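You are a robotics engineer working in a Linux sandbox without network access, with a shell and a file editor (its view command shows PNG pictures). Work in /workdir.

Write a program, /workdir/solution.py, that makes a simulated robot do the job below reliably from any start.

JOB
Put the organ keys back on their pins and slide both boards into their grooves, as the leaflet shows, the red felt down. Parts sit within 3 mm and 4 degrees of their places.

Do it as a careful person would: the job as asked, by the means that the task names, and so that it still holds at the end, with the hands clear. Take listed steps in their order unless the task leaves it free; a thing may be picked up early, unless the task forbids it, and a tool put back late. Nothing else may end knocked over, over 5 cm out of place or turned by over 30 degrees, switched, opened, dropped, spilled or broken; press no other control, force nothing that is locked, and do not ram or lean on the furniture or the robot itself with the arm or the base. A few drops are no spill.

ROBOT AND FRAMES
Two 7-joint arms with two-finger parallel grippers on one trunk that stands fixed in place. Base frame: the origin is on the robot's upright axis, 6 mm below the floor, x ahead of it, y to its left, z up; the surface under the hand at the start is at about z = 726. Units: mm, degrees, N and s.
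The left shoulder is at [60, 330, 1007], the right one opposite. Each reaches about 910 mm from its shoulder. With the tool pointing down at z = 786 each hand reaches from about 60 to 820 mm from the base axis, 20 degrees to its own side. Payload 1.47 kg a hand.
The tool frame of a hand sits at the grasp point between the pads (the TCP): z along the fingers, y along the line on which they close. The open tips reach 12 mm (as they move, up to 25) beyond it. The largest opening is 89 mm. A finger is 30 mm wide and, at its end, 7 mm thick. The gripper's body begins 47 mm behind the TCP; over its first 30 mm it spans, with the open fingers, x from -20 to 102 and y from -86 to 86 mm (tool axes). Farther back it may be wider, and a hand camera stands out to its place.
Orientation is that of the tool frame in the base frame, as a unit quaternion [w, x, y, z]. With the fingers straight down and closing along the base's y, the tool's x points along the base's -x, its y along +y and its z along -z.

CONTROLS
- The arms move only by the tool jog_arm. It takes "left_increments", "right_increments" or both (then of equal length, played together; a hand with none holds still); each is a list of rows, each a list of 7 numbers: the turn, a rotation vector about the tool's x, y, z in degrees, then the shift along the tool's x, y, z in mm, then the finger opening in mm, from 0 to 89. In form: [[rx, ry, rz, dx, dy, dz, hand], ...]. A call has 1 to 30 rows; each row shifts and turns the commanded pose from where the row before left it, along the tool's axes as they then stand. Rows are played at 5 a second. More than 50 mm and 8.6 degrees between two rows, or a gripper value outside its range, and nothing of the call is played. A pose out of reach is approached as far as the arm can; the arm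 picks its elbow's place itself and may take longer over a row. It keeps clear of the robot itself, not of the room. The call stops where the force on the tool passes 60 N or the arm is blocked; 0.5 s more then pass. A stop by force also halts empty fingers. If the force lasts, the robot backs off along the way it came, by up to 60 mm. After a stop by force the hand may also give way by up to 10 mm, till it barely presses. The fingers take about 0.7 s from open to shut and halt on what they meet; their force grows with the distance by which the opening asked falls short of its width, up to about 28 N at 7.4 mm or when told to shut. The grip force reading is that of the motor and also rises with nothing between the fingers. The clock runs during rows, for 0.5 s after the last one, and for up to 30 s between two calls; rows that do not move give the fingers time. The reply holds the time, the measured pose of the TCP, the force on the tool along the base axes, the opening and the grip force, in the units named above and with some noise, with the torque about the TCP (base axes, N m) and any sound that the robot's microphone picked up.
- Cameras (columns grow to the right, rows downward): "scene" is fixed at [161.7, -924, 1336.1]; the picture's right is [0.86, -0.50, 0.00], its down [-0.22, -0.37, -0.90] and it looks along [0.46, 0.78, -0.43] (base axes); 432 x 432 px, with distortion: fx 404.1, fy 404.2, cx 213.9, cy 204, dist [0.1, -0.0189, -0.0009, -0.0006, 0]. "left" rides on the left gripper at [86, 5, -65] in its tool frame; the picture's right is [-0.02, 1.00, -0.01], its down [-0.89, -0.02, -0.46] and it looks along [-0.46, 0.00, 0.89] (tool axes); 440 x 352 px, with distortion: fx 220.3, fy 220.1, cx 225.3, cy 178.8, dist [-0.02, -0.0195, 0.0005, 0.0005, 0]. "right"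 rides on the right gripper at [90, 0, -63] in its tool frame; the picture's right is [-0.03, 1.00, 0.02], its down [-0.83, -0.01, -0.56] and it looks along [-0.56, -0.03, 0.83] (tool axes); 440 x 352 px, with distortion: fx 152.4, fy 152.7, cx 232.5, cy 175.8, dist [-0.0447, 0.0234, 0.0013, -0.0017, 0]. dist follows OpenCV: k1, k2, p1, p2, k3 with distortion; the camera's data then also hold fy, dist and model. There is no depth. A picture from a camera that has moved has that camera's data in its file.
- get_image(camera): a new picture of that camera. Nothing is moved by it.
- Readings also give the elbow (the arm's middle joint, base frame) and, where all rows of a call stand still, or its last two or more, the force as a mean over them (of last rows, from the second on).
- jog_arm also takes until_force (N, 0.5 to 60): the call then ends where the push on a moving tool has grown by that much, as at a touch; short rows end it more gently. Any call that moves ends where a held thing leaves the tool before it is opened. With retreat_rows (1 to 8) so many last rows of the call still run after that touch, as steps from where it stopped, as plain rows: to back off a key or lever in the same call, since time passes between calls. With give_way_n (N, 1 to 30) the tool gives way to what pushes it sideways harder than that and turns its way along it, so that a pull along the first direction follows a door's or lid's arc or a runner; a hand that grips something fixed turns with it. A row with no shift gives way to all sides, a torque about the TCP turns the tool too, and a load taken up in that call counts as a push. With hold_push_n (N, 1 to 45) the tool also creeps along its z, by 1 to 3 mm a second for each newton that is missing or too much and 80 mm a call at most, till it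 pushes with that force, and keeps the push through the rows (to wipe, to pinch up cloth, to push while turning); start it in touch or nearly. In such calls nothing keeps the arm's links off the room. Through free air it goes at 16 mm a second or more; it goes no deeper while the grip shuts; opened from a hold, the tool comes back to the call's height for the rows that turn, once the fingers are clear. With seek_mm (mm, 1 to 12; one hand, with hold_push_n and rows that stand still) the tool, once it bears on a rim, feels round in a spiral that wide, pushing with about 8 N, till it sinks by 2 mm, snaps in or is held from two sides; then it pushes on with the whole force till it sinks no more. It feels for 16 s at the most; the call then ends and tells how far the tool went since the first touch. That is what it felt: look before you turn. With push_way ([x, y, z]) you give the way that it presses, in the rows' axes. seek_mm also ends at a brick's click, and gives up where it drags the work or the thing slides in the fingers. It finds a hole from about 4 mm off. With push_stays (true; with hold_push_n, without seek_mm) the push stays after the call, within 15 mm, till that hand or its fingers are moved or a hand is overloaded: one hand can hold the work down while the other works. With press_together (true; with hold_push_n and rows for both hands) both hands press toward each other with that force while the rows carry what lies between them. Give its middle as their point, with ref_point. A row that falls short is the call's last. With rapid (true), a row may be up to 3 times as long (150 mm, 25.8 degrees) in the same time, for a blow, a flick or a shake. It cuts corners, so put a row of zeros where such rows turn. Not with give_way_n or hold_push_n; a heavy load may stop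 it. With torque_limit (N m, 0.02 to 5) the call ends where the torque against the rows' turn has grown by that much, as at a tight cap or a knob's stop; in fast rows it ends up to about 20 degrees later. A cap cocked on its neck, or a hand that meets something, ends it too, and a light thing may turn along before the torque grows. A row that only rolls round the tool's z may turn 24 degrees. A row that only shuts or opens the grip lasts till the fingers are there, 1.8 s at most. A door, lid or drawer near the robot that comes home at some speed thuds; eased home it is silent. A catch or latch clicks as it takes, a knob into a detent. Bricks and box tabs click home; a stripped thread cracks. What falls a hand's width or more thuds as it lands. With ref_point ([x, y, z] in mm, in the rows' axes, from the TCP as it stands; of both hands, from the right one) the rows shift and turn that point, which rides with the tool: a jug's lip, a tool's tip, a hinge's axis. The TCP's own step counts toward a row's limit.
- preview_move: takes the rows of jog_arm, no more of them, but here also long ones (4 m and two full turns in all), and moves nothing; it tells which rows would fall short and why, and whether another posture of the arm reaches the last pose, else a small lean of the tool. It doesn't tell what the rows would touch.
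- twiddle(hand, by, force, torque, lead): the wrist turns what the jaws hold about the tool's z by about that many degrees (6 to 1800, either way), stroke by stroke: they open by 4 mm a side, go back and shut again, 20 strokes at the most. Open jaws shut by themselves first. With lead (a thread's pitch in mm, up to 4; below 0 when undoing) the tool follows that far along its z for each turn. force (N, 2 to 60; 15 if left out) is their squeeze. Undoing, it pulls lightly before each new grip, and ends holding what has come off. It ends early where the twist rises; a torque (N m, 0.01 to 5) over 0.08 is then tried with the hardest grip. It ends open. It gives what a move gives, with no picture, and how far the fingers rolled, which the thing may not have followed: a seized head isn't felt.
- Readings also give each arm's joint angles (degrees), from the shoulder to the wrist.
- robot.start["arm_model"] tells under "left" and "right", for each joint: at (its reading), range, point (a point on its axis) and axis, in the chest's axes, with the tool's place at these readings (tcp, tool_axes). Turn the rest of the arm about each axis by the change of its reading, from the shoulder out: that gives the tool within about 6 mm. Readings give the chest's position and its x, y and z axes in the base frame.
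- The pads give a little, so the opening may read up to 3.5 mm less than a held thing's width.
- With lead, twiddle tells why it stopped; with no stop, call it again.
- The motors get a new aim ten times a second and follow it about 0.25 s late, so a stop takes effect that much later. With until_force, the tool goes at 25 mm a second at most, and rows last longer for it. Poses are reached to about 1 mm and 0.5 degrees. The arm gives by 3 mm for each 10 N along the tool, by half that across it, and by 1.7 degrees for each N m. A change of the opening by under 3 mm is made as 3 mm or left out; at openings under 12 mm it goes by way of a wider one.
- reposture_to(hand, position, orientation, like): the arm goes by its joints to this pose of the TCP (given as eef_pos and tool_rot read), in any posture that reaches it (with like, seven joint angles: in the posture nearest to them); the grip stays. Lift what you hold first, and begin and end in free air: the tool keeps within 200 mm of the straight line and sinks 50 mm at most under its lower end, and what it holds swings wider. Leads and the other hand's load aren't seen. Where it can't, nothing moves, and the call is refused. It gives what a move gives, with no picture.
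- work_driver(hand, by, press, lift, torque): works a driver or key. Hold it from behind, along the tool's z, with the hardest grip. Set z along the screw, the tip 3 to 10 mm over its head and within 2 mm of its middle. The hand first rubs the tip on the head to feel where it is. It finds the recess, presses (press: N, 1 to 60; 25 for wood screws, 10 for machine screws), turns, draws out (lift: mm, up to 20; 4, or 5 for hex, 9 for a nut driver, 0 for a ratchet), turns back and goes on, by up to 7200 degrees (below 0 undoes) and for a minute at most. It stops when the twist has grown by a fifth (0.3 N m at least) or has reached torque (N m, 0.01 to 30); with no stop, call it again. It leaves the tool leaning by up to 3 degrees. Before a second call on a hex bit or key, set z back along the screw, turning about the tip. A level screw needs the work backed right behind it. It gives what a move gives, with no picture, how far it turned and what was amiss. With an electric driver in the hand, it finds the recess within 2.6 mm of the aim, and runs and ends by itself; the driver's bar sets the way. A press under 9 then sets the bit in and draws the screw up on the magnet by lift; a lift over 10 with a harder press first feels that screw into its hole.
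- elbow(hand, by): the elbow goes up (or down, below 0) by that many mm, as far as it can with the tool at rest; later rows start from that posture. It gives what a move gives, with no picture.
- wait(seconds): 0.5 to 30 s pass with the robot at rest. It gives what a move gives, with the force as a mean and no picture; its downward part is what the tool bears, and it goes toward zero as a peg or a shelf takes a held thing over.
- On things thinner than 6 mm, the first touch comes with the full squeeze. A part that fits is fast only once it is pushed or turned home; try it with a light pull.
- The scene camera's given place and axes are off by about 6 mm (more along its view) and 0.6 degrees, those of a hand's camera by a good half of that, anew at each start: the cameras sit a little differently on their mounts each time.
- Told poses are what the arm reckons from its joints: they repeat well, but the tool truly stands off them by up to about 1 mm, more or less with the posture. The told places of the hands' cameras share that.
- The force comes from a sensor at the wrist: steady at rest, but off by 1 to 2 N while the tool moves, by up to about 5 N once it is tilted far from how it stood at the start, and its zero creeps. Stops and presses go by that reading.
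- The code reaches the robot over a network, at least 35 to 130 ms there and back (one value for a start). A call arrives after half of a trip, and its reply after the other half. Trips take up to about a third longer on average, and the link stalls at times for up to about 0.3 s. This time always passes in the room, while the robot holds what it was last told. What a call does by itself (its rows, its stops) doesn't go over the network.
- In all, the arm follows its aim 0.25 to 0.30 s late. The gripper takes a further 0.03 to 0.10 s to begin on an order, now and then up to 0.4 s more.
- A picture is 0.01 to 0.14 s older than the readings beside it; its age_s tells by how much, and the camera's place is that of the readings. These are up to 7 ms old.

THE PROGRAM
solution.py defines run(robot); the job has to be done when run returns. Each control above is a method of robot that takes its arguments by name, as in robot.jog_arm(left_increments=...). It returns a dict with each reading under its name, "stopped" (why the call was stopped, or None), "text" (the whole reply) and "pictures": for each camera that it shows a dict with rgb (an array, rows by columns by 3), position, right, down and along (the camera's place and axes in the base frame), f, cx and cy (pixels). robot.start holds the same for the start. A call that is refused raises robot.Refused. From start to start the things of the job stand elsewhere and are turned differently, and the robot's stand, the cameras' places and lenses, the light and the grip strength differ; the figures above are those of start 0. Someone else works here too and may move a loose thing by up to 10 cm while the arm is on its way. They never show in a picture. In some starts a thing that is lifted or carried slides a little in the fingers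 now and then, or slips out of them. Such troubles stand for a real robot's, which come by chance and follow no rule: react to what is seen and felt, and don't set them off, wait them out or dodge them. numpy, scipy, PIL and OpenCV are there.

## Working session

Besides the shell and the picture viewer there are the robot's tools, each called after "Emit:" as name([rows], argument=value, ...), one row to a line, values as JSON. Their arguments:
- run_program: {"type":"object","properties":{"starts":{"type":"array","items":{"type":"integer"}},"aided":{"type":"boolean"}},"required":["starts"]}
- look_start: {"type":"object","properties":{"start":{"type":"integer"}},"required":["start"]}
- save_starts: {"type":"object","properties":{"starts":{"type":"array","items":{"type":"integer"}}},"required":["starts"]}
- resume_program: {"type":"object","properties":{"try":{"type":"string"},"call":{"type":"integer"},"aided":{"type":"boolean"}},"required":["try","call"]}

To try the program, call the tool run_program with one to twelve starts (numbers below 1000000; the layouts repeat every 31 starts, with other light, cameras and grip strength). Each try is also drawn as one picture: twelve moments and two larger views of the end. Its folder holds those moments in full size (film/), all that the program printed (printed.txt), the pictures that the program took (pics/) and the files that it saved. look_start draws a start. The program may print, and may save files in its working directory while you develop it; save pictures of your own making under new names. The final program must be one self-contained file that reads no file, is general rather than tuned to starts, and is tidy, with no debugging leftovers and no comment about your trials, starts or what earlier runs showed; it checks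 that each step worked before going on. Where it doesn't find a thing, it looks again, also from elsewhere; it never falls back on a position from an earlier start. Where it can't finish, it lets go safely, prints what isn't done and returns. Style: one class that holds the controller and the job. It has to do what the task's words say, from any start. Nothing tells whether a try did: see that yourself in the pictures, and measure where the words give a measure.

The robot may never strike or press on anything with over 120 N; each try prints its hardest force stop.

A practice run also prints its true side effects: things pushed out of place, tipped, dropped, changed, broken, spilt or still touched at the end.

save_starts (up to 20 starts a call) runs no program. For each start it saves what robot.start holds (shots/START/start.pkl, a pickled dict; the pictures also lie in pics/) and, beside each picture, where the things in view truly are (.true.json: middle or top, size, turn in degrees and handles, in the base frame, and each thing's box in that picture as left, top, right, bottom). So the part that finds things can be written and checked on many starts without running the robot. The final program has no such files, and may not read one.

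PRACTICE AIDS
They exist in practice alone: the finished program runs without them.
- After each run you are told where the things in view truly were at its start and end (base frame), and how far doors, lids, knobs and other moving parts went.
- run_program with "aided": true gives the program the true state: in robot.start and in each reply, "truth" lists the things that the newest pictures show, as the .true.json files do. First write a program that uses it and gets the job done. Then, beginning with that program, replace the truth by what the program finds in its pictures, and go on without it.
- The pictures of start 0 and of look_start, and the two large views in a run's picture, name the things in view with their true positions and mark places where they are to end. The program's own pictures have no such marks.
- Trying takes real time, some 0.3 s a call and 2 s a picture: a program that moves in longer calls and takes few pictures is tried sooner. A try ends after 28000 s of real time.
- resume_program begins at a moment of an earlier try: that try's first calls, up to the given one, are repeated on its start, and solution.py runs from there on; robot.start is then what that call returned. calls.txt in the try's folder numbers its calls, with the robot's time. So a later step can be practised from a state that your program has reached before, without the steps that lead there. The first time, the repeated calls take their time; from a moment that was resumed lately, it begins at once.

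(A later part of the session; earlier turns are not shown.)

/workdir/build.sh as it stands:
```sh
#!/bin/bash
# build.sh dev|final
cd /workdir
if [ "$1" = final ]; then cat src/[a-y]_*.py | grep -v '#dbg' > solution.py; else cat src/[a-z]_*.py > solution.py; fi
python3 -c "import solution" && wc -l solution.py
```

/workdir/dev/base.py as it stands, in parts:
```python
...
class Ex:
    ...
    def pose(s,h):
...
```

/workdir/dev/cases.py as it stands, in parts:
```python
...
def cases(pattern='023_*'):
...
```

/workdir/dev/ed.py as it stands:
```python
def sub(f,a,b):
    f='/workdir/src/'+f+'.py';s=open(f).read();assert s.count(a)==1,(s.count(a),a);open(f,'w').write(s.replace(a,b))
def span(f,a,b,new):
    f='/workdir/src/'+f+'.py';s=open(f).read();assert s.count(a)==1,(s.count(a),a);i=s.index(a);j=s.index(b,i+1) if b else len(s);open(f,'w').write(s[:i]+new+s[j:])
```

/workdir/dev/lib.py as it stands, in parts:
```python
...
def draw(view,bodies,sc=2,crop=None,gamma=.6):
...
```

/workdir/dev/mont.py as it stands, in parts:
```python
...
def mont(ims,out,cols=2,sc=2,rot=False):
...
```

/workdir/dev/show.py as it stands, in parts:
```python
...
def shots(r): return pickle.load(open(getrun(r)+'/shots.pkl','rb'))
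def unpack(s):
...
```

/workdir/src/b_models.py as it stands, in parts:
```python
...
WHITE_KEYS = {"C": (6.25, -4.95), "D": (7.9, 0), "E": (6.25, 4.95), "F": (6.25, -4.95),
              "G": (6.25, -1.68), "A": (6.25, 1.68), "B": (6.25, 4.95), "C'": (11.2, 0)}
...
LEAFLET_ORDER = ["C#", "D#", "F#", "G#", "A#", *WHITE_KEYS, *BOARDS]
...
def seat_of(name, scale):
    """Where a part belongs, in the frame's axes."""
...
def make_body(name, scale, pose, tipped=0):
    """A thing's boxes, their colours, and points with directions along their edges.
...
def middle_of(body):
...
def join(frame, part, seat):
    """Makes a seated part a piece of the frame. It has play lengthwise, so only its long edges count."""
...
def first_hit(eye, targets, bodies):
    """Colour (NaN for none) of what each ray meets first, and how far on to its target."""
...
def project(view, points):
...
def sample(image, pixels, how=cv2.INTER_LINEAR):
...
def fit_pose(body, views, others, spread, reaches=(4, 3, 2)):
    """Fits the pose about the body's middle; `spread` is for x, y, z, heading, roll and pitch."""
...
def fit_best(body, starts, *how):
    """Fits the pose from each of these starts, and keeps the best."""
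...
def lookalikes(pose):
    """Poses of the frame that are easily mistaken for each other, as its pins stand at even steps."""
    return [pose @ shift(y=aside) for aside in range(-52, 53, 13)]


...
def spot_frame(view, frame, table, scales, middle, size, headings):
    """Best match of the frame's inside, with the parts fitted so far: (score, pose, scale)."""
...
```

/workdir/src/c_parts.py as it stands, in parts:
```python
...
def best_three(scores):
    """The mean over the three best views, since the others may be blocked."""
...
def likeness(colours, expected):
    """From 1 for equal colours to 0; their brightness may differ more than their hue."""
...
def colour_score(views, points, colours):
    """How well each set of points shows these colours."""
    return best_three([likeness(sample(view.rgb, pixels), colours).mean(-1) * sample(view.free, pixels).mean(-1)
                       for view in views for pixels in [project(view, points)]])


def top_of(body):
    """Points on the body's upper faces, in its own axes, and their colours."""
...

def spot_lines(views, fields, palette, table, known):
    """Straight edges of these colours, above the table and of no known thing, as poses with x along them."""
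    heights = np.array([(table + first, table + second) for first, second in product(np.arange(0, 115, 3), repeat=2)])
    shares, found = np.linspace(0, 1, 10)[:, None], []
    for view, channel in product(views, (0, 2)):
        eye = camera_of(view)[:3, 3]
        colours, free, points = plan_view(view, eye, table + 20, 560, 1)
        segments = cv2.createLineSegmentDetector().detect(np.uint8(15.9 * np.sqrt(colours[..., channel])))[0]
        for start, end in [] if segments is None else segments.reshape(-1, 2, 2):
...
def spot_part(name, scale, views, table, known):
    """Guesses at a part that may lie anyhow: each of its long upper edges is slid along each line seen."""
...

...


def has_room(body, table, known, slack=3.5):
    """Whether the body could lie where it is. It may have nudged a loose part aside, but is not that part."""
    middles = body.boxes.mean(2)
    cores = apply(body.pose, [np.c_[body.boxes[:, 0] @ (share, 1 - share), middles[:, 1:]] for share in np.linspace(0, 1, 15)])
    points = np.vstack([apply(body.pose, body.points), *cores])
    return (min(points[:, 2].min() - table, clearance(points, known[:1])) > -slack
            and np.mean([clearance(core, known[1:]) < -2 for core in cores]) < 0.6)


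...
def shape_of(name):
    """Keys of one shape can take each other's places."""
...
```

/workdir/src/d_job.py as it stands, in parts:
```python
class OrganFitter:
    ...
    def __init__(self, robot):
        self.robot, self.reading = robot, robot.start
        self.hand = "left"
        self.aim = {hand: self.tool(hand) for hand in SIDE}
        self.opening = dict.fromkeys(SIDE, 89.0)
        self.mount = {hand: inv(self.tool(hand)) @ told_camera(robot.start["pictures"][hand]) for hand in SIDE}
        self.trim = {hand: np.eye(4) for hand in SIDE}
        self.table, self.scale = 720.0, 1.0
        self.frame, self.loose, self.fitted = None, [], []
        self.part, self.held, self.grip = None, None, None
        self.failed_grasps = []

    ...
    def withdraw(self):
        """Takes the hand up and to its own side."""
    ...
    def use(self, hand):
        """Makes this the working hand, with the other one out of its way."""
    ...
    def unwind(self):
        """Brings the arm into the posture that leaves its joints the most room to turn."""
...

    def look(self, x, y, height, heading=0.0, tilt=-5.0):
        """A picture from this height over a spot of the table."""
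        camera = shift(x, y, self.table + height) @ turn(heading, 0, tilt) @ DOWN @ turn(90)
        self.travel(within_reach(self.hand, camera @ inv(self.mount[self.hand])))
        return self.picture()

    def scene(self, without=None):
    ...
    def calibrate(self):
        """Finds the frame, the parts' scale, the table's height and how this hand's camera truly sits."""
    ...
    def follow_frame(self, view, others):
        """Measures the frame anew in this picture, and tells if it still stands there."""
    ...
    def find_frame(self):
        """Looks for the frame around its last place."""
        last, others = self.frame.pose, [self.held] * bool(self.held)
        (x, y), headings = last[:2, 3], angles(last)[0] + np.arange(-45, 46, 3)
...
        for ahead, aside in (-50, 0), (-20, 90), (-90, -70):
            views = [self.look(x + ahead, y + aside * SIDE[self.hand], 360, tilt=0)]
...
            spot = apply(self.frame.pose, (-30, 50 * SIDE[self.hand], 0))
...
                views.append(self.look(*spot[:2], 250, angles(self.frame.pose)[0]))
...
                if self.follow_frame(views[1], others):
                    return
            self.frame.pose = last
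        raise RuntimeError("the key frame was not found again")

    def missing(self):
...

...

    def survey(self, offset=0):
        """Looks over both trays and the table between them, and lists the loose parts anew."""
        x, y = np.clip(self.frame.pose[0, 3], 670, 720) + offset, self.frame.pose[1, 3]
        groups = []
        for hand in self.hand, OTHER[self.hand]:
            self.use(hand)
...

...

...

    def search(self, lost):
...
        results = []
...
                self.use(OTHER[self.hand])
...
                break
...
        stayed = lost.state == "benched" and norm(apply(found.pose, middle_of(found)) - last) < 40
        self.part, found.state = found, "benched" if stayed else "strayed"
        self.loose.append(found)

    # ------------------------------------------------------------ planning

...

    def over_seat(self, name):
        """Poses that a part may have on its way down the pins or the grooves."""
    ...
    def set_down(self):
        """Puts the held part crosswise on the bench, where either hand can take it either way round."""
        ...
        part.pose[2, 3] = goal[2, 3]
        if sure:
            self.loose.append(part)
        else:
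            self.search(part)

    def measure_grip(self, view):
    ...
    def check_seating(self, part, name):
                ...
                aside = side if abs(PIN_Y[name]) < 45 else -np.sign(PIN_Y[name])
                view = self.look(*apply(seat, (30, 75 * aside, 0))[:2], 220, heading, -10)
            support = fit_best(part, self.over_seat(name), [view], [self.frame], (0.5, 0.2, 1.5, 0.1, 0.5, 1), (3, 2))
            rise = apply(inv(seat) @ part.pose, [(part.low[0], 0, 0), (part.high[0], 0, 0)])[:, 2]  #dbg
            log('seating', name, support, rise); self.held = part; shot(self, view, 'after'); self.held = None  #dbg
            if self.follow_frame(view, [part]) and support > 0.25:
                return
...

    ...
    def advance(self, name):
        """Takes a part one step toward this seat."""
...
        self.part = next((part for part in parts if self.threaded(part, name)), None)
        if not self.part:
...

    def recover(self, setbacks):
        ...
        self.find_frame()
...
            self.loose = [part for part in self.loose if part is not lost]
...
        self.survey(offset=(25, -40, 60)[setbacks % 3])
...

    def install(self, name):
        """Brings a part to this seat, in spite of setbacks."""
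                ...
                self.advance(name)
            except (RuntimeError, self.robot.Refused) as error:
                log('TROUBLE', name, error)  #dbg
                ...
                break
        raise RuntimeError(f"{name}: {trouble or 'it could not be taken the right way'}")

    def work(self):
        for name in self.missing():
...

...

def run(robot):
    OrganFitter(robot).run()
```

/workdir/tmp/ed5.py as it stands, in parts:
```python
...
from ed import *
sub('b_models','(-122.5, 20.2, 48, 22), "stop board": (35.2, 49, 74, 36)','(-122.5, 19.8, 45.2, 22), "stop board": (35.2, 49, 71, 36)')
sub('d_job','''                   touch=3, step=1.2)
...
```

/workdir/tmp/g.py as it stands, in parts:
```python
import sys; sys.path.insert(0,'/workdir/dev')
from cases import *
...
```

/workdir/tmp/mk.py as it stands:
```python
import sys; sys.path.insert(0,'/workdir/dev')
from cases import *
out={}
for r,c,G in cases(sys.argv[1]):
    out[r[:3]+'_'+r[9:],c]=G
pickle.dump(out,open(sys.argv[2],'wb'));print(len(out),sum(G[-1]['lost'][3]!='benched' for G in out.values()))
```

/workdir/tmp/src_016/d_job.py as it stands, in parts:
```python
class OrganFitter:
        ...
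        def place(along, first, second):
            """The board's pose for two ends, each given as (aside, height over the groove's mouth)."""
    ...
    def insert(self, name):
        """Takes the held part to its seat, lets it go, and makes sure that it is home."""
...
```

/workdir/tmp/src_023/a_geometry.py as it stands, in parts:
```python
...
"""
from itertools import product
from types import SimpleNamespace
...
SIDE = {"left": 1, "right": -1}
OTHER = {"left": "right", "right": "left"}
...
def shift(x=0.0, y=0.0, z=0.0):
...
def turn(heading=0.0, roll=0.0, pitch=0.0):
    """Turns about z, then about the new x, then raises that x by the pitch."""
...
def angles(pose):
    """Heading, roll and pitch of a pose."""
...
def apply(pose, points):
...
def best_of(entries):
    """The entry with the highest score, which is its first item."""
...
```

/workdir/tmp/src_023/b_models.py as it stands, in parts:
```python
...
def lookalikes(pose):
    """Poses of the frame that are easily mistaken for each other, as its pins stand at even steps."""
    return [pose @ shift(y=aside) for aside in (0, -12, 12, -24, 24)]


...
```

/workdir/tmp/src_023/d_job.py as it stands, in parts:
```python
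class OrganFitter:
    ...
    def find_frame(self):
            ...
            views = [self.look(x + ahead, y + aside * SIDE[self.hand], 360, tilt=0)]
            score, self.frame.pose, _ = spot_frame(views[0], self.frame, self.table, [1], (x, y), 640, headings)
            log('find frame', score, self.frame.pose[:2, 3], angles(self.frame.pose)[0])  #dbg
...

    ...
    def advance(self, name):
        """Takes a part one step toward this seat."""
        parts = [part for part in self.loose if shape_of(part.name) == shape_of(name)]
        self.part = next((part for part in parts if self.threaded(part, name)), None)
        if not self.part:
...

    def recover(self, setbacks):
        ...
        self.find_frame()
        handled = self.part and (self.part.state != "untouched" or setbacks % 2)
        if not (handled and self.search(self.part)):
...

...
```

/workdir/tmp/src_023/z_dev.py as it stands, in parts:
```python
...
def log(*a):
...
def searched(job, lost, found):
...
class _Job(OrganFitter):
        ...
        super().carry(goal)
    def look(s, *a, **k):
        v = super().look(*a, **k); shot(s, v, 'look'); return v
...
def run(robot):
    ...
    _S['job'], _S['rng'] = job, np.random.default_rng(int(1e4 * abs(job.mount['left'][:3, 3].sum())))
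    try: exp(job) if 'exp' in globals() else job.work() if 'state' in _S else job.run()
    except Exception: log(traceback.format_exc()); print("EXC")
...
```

```bash
cd /workdir && cat > tmp/ed1.py <<'EOF'
import sys; sys.path.insert(0,'/workdir/dev')
from ed import *
span('d_job','    def likeliest(self','    # ------------------------------------------------------------ planning','''    def likeliest(self, name, views):
        """The best guess at such a part in these pictures, after its score."""
        guesses, seat = spot_part(name, self.scale, views, self.table, self.scene()), self.missing()[0]
        if shape_of(seat) == shape_of(name):
            guesses += [make_body(name, self.scale, pose) for pose in self.over_seat(seat)]
        score, best = verify(guesses, views, self.table, self.scene())
        if best and name in WHITE_KEYS:
            rivals = [make_body(rival, self.scale, best.pose, best.tipped) for rival in self.missing() if rival in WHITE_KEYS]
            score, best = verify(rivals, views, self.table, self.scene())
        if best: log('guess', best.name, score, best.tipped, apply(best.pose, middle_of(best)), angles(best.pose))  #dbg
        return score, best

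    def search(self, lost):
        """Finds a part that may lie anyhow: looks all round its last place, and then farther off."""
        last = apply(lost.pose, middle_of(lost))
        spots = [self.frame.pose[:2, 3] + offset for offset in product((-180, 20), (0, 145, -145, 340, -340))]
        results = []
        for x, y in sorted([last[:2], *spots], key=lambda spot: norm(spot - last[:2])):
            if y * SIDE[self.hand] < -100:
                self.use(OTHER[self.hand])
            views = [self.look(max(x + ahead, 290), y + aside, 230, heading) for ahead, aside, heading
                     in ((50, 80, -45), (-80, 80, -25), (-30, 0, 0), (-80, -80, 25), (50, -80, 45))]
            results.append(self.likeliest(lost.name, views))
            searched(self, lost, results[-1][1])  #dbg
            if results[-1][0] > 0.36:
                break
        score, found = best_of(results)
        if score < 0.2:
            raise RuntimeError("the part was not found")
        stayed = lost.state == "benched" and norm(apply(found.pose, middle_of(found)) - last) < 40
        self.part, found.state = found, "benched" if stayed else "strayed"
        self.loose.append(found)

''')
sub('c_parts','''def has_room(''','''def verify(guesses, views, table, known):
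    """Fits each guess to the pictures, and returns the best one after its score."""
    results = [(0, None)]
    for guess in guesses:
        support = fit_pose(guess, views, known, (3, 3, 3, 2, 10, 2), (5, 3, 2, 2)) * has_room(guess, table, known)
        top, colours = top_of(guess)
        results.append((support * np.sqrt(colour_score(views, apply(guess.pose, top), colours)), guess))
    return best_of(results)


def has_room(''')
sub('d_job','''        self.loose.append(part)
        if not sure and not self.search(part):
            raise RuntimeError("the part is not where it was put")
''','''        if sure:
            self.loose.append(part)
        else:
            self.search(part)
''')
span('d_job','        handled = self.part and','    def install(self','''        name, lost = self.missing()[0], self.part
        if lost and (lost.state != "untouched" or setbacks % 2):
            self.loose = [part for part in self.loose if part is not lost]
            return self.search(lost)
        self.survey(offset=(25, -40, 60)[setbacks % 3])
        if not self.parts_for(name):
            self.search(make_body(name, self.scale, self.frame.pose))

''')
sub('d_job','''        parts = [part for part in self.loose if shape_of(part.name) == shape_of(name)]
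''','''        parts = self.parts_for(name)
''')
sub('d_job','''    def survey(self''','''    def parts_for(self, name):
        return [part for part in self.loose if shape_of(part.name) == shape_of(name)]

    def survey(self''')
span('d_job','            score, self.frame.pose, _ = spot_frame(views[0], self.frame','        raise RuntimeError("the key frame was not found again")','''            spotted = spot_frame(views[0], self.frame, self.table, [1], (x, y), 640, headings)[1]
            fit_best(self.frame, [last, *lookalikes(spotted)], views, others, *loosely)
            spot = apply(self.frame.pose, (-30, 50 * SIDE[self.hand], 0))
            if norm(spot - last[:3, 3]) < 250:
                views.append(self.look(*spot[:2], 250, angles(self.frame.pose)[0]))
                fit_best(self.frame, [last, *lookalikes(self.frame.pose)], views, others, *loosely)
                log('find frame', self.frame.pose[:2, 3], angles(self.frame.pose)[0])  #dbg
                if self.follow_frame(views[1], others):
                    return
            self.frame.pose = last
''')
sub('d_job','''        for ahead, aside in (-50, 0), (-20, 90), (-90, -70):
''','''        loosely = (5, 5, 0.01, 2, 0.01, 0.01), (9, 6, 4, 3, 2)
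        for ahead, aside in (-50, 0), (-20, 90), (-90, -70):
''')
sub('b_models','''for aside in (0, -12, 12, -24, 24)]''','''for aside in range(-52, 53, 13)]''')
EOF
python3 tmp/ed1.py && ./build.sh dev; cat runs/02[23]*/log.txt | grep -a "frame fit" | awk '{print int($4*20)/20}' | sort -n | uniq -c | tr '\n' ';'; echo; for d in runs/02[123]*; do echo -n "$d: "; grep -a "frame fit" $d/log.txt | awk '{print $4}' | sort -n | head -4 | tr '\n' ' '; echo -n " seat: "; grep -a "seating" $d/log.txt | sed 's/ board//' | awk '{print $4 "/" $3}' | sort -n | head -4 | tr '\n' ' '; echo -n " held: "; grep -a "held fit" $d/log.txt | awk '{print $4}' | sort -n | head -3 | tr '\n' ' '; echo -n " pick: "; grep -a "pick fit" $d/log.txt | awk '{print $4}' | sort -n | head -4 | tr '\n' ' '; echo; done
```

```text
1336 solution.py
      6 0.3;     22 0.35;     78 0.4;    148 0.45;     59 0.5;      7 0.55;     12 0.6;
runs/021_start0: 0.39 0.4 0.41 0.41  seat: 0.49/C# 0.63/D  held: 0.56 0.58 0.59  pick: 0.03 0.48 0.54 0.54 
runs/021_start3: 0.47 0.47 0.49 0.52  seat: 0.51/C#  held: 0.45 0.52  pick: 0.44 0.45 0.56 0.62 
runs/021_start6: 0.43 0.44 0.44 0.45  seat: 0.56/C# 0.57/D  held: 0.59 0.62 0.66  pick: 0.54 0.57 0.59 0.67 
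runs/022_start3: 0.45 0.45 0.45 0.45  seat: 0.6/front  held:  pick: 0.29 0.54 0.74 
runs/022_start7: 0.47 0.5 0.51 0.51  seat: 0.39/stop 0.69/front  held:  pick: 0.54 0.69 
runs/023_start10: 0.33 0.35 0.37 0.38  seat: 0.31/stop 0.48/G# 0.5/A# 0.52/C#  held: 0.48 0.48 0.51  pick: 0.43 0.46 0.47 0.47 
runs/023_start11: 0.42 0.43 0.43 0.44  seat: 0.53/G# 0.54/D# 0.55/F# 0.57/C#  held: 0.51 0.56 0.59  pick: 0.27 0.42 0.46 0.5 
runs/023_start12: 0.39 0.41 0.41 0.42  seat: 0.51/C# 0.52/D# 0.53/G# 0.56/A#  held: 0.45 0.5 0.51  pick: 0.2 0.31 0.36 0.41 
runs/023_start13: 0.41 0.41 0.42 0.42  seat: 0.47/stop 0.52/D# 0.55/A 0.55/F  held: 0.49 0.55 0.56  pick: 0.52 0.53 0.54 0.55 
runs/023_start14: 0.37 0.38 0.39 0.4  seat: 0.5/C# 0.52/A# 0.53/D# 0.53/F#  held: 0.55 0.56 0.57  pick: 0.47 0.48 0.51 0.53 
runs/023_start15: 0.33 0.34 0.35 0.35  seat: 0.37/stop 0.46/A 0.48/A# 0.49/F  held: 0.5 0.53 0.55  pick: 0.18 0.41 0.43 0.51 
runs/023_start8: 0.3 0.32 0.33 0.35  seat: 0.17/C#  held: 0.32 0.65 0.67  pick: 0.63 0.67 
runs/023_start9: 0.4 0.41 0.42 0.44  seat: 0.2/A# 0.23/A# 0.48/D# 0.5/G#  held: 0.57 0.58 0.59  pick: 0.25 0.49 0.51 0.56 
```

```bash
cd /workdir
cat > tmp/g.py <<'EOF'
import sys; sys.path.insert(0,'/workdir/dev')
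from cases import *
def over(seat): return [seat@shift(z=h)@turn(pitch=p) for h,p in [(0,0),*product((4,10,16,22),(-3,0,3))]]
for r in '023_start10','023_start15':
    for s in shots(r):
        if s['tag']!='after': continue
        v,B=unpack(s);k=s['scale'];i=len(s['fitted']);out=[]
        for j in i,i+1:
            if j>14: continue
            F=make_body('frame',k,B[0].pose)
            for n in LEAFLET_ORDER[:j]: join(F,make_body(n,k,np.eye(4)),seat_of(n,k))
            n=LEAFLET_ORDER[j];p=make_body(n,k,np.eye(4))
            sup=fit_best(p,over(F.pose@seat_of(n,k)),[v],[F],(0.5,0.2,1.5,0.1,0.5,1),(3,2));top,col=top_of(p)
            out.append(f"{n[:5]} {sup:.2f} c{colour_score([v],apply(p.pose,top),col):.2f}")
        print(' | empty '.join(out))
EOF
python3 tmp/g.py
```

```text
C# 0.52 c0.79 | empty D# 0.14 c0.02
D# 0.55 c0.72 | empty F# 0.13 c0.01
F# 0.54 c0.74 | empty G# 0.13 c0.01
G# 0.48 c0.79 | empty A# 0.14 c0.04
A# 0.50 c0.70 | empty C 0.07 c0.01
C 0.68 c0.42 | empty D 0.16 c0.00
D 0.64 c0.71 | empty E 0.13 c0.00
E 0.71 c0.32 | empty F 0.32 c0.08
F 0.52 c0.35 | empty G 0.28 c0.14
G 0.52 c0.33 | empty A 0.35 c0.03
A 0.60 c0.29 | empty B 0.32 c0.00
B 0.68 c0.35 | empty C' 0.12 c0.00
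C' 0.63 c0.53 | empty front 0.22 c0.11
front 0.68 c0.89 | empty stop  0.00 c0.00
stop  0.31 c0.67
C# 0.50 c0.55 | empty D# 0.12 c0.17
D# 0.54 c0.82 | empty F# 0.18 c0.11
F# 0.57 c0.64 | empty G# 0.12 c0.17
G# 0.59 c0.82 | empty A# 0.14 c0.04
A# 0.48 c0.73 | empty C 0.08 c0.00
C 0.56 c0.11 | empty D 0.16 c0.00
D 0.57 c0.21 | empty E 0.15 c0.02
E 0.61 c0.21 | empty F 0.15 c0.11
F 0.49 c0.38 | empty G 0.32 c0.00
G 0.49 c0.71 | empty A 0.30 c0.01
A 0.46 c0.18 | empty B 0.16 c0.00
B 0.58 c0.87 | empty C' 0.10 c0.00
C' 0.62 c0.60 | empty front 0.17 c0.17
front 0.52 c0.47 | empty stop  0.00 c0.00
stop  0.37 c0.88
```

```bash
cd /workdir && cat > tmp/g.py <<'EOF'
import sys; sys.path.insert(0,'/workdir/dev')
from cases import *
ims=[]
for r,ns in ('023_start15',(5,10)),('023_start10',(7,)):
    for s in shots(r):
        if s['tag']!='after' or len(s['fitted']) not in ns: continue
        v,B=unpack(s);p=B[-1];top,col=top_of(p);px=project(v,apply(p.pose,top))
        print(p.name,np.int32(sample(v.rgb,px)[::5]).tolist(),np.int32(col[::5]).tolist(),sample(v.free,px).mean(),top[::5,2])
        im=draw(v,[],1,gamma=1)
        for q in np.int32(px.round()): im[q[1],q[0]]=(0,255,0)
        ims.append(im[:310])
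mont(ims,'tmp/a.png',3,1)
EOF
python3 tmp/g.py
```

```text
F [[193, 152, 148], [12, 9, 8], [6, 5, 3], [179, 152, 151], [113, 77, 61], [89, 57, 42]] [[229, 224, 214], [229, 224, 214], [229, 224, 214], [229, 224, 214], [204, 179, 134], [204, 179, 134]] 0.56666666 [18.32 18.32 18.32 18.32 16.75 16.75]
A [[199, 182, 184], [14, 9, 7], [31, 26, 31], [119, 98, 94], [172, 124, 98], [178, 132, 105]] [[229, 224, 214], [229, 224, 214], [229, 224, 214], [229, 224, 214], [204, 179, 134], [204, 179, 134]] 0.53333336 [18.32 18.32 18.32 18.32 16.75 16.75]
E [[21, 10, 5], [20, 7, 3], [21, 15, 9], [183, 176, 155], [191, 171, 122], [184, 160, 103]] [[229, 224, 214], [229, 224, 214], [229, 224, 214], [229, 224, 214], [204, 179, 134], [204, 179, 134]] 0.56354165 [16.43 16.43 16.43 16.43 15.03 15.03]
```

View /workdir/tmp/a.png

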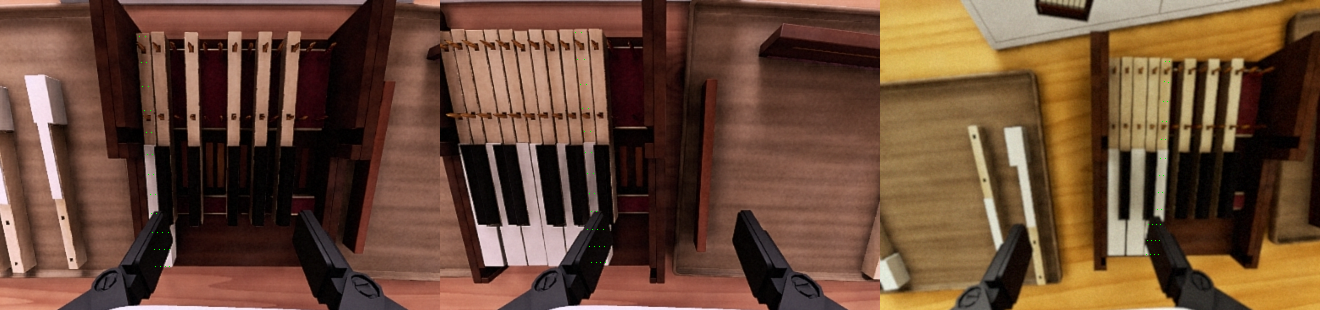

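```bash
cd /workdir && cat > tmp/ed1.py <<'EOF'
import sys; sys.path.insert(0,'/workdir/dev')
from ed import *
span('c_parts','    return best_three([likeness(','def spot_lines(','''    return best_three([np.mean(likeness(sample(view.rgb, pixels), colours) * sample(view.free, pixels), -1)
                       for view in views for pixels in [project(view, points)]])


def top_of(body):
    """Points along the middle of the body's upper faces, in its own axes, and their colours."""
    points = np.array([(x, (left + right) / 2, 0) for (front, rear), (right, left), _ in body.boxes
                       for x in np.arange(front + 4, rear - 3, 7) if left - right > 4])
    colours, share = first_hit(apply(body.pose, (0, 0, 1e5)), apply(body.pose, points), [body])
    points[:, 2] = 1e5 * (1 - share)
    return points, colours


''')
sub('d_job','''    def look(self, x, y, height, heading=0.0, tilt=-5.0):''','''    def look(self, x, y, height, heading=0.0, tilt=-5.0, opening=89):''')
sub('d_job','''camera @ inv(self.mount[self.hand])))''','''camera @ inv(self.mount[self.hand])), opening)''')
sub('d_job','''220, heading, -10)''','''220, heading, -10, opening=0)''')
sub('d_job','''            rise = apply(inv(seat)''','''            top, colours = top_of(part)
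            support += 0.5 * colour_score([view], apply(part.pose, top), colours)
            rise = apply(inv(seat)''')
sub('d_job','''[part]) and support > 0.25:''','''[part]) and support > 0.47:''')
span('d_job','    def work(self):','def run(robot):','''    def prepare(self):
        """Measures the frame with each hand's camera, and finds the parts."""
        for self.hand in SIDE:
            self.unwind()
        results = []
        for hand in SIDE:
            self.use(hand)
            results.append(self.calibrate())
        self.table, self.scale = np.mean(results, 0)
        self.frame = make_body("frame", self.scale, shift(z=self.table - self.frame.pose[2, 3]) @ self.frame.pose)
        self.survey()

    def let_go(self):
        """Puts down what is held and takes the hand away."""
        with suppress(*self.failures):
            if self.held:
                self.set_down()
        with suppress(*self.failures):
            self.withdraw()

    def run(self):
        try:
            if not self.frame:  #dbg
                self.prepare()  #dbg
            if not self.frame: \\
            self.prepare()
            for name in self.missing():
                self.install(name)
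            print("All keys and both boards are in place.")
        except self.failures as error:
            print(f"Not done: {', '.join(self.missing())} ({error}).")
        self.let_go()


''')
sub('d_job','''            if not self.frame:  #dbg
                self.prepare()  #dbg
            if not self.frame: \\
''','')
sub('d_job','''            except (RuntimeError, self.robot.Refused) as error:''','''            except self.failures as error:''')
sub('d_job','''        self.hand = "left"
''','''        self.failures = RuntimeError, robot.Refused
        self.hand = "left"
''')
sub('d_job','''        raise RuntimeError(f"{name}: {trouble or 'it could not be taken the right way'}")''','''        raise RuntimeError(trouble or "the part could not be taken the right way")''')
sub('z_dev','''job.work() if 'state' in _S else job.run()''','''job.run()''')
sub('z_dev','''    def look(s, *a, **k):''','''    def prepare(s):
        if 'state' not in _S: super().prepare()
    def look(s, *a, **k):''')
EOF
python3 tmp/ed1.py && ./build.sh dev && cat > tmp/g.py <<'EOF'
import sys; sys.path.insert(0,'/workdir/dev')
from cases import *
def over(seat): return [seat@shift(z=h)@turn(pitch=p) for h,p in [(0,0),*product((4,10,16,22),(-3,0,3))]]
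for r in '023_start10','023_start15','023_start13':
    out=[[],[]]
    for s in shots(r):
        if s['tag']!='after': continue
        v,B=unpack(s);k=s['scale'];i=len(s['fitted'])
        for j in i,i+1:
            if j>14: continue
            F=make_body('frame',k,B[0].pose)
            for n in LEAFLET_ORDER[:j]: join(F,make_body(n,k,np.eye(4)),seat_of(n,k))
            n=LEAFLET_ORDER[j];p=make_body(n,k,np.eye(4))
            sup=fit_best(p,over(F.pose@seat_of(n,k)),[v],[F],(0.5,0.2,1.5,0.1,0.5,1),(3,2));top,col=top_of(p)
            out[j-i].append(sup+.5*colour_score([v],apply(p.pose,top),col))
    print(np.array(out[0]),'\n empty',np.array(out[1]))
EOF
python3 tmp/g.py; python3 dev/evalf.py tmp/cases23.pkl "[('023_15',379),('023_9',690),('023_10',206),('023_8',98)]"
```

```text
1355 solution.py
[0.93 0.93 0.93 0.89 0.86 0.98 1.   0.99 0.83 0.81 0.88 0.97 0.95 1.14 0.63] 
 empty [0.16 0.14 0.14 0.16 0.07 0.16 0.13 0.33 0.37 0.35 0.32 0.12 0.29 0.  ]
[0.83 1.   0.92 1.05 0.84 0.64 0.71 0.79 0.77 0.85 0.56 1.   0.92 0.81 0.84] 
 empty [0.21 0.22 0.23 0.21 0.09 0.16 0.15 0.33 0.32 0.3  0.17 0.12 0.29 0.  ]
[1.   0.83 0.92 1.05 1.05 0.99 0.94 1.16 0.95 0.99 0.81 0.93 0.93 0.93 0.91] 
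 empty [0.16 0.15 0.23 0.25 0.08 0.23 0.18 0.35 0.36 0.22 0.13 0.14 0.21 0.  ]
023_15 379 G# true 0.61 (s 0.64 c 0.91 e 1 #7 t90 r-0) false - OK 8+3s
023_9 690 A# true 0.47 (s 0.66 c 0.51 e 0 #3 t90 r10) false 0.21 (s 0.26 c 0.64 e 260 #18 t180 r12) OK 9+3s
023_10 206 F# true 0.43 (s 0.48 c 0.81 e 1 #3 t90 r5) false 0.20 (s 0.25 c 0.64 e 195 #29 t0 r-6) OK 7+3s
023_8 98 F# true - false 0.34 (s 0.38 c 0.81 e 275 #0 t180 r11) BAD 8+2s
```

```bash
cd /workdir && sed -i 's/results\[-1\]\[0\] > 0.36/results[-1][0] > 0.39/' src/d_job.py && sed -i 's/^from itertools import product/from contextlib import suppress\nfrom itertools import product/' src/a_geometry.py && ./build.sh dev && head -14 solution.py | tail -7 && tail -2 solution.py && python3 -m pyflakes solution.py 2>&1 | head
```

```text
1356 solution.py
from contextlib import suppress
from itertools import product
from types import SimpleNamespace

import cv2
import numpy as np
from numpy.linalg import inv, norm
    log('END clock', job.reading['clock'], 'real', time.time() - _S['t'], 'cpu', time.process_time())
    pickle.dump(_S['shots'], open('shots.pkl', 'wb'))
python3.13: No module named pyflakes
```

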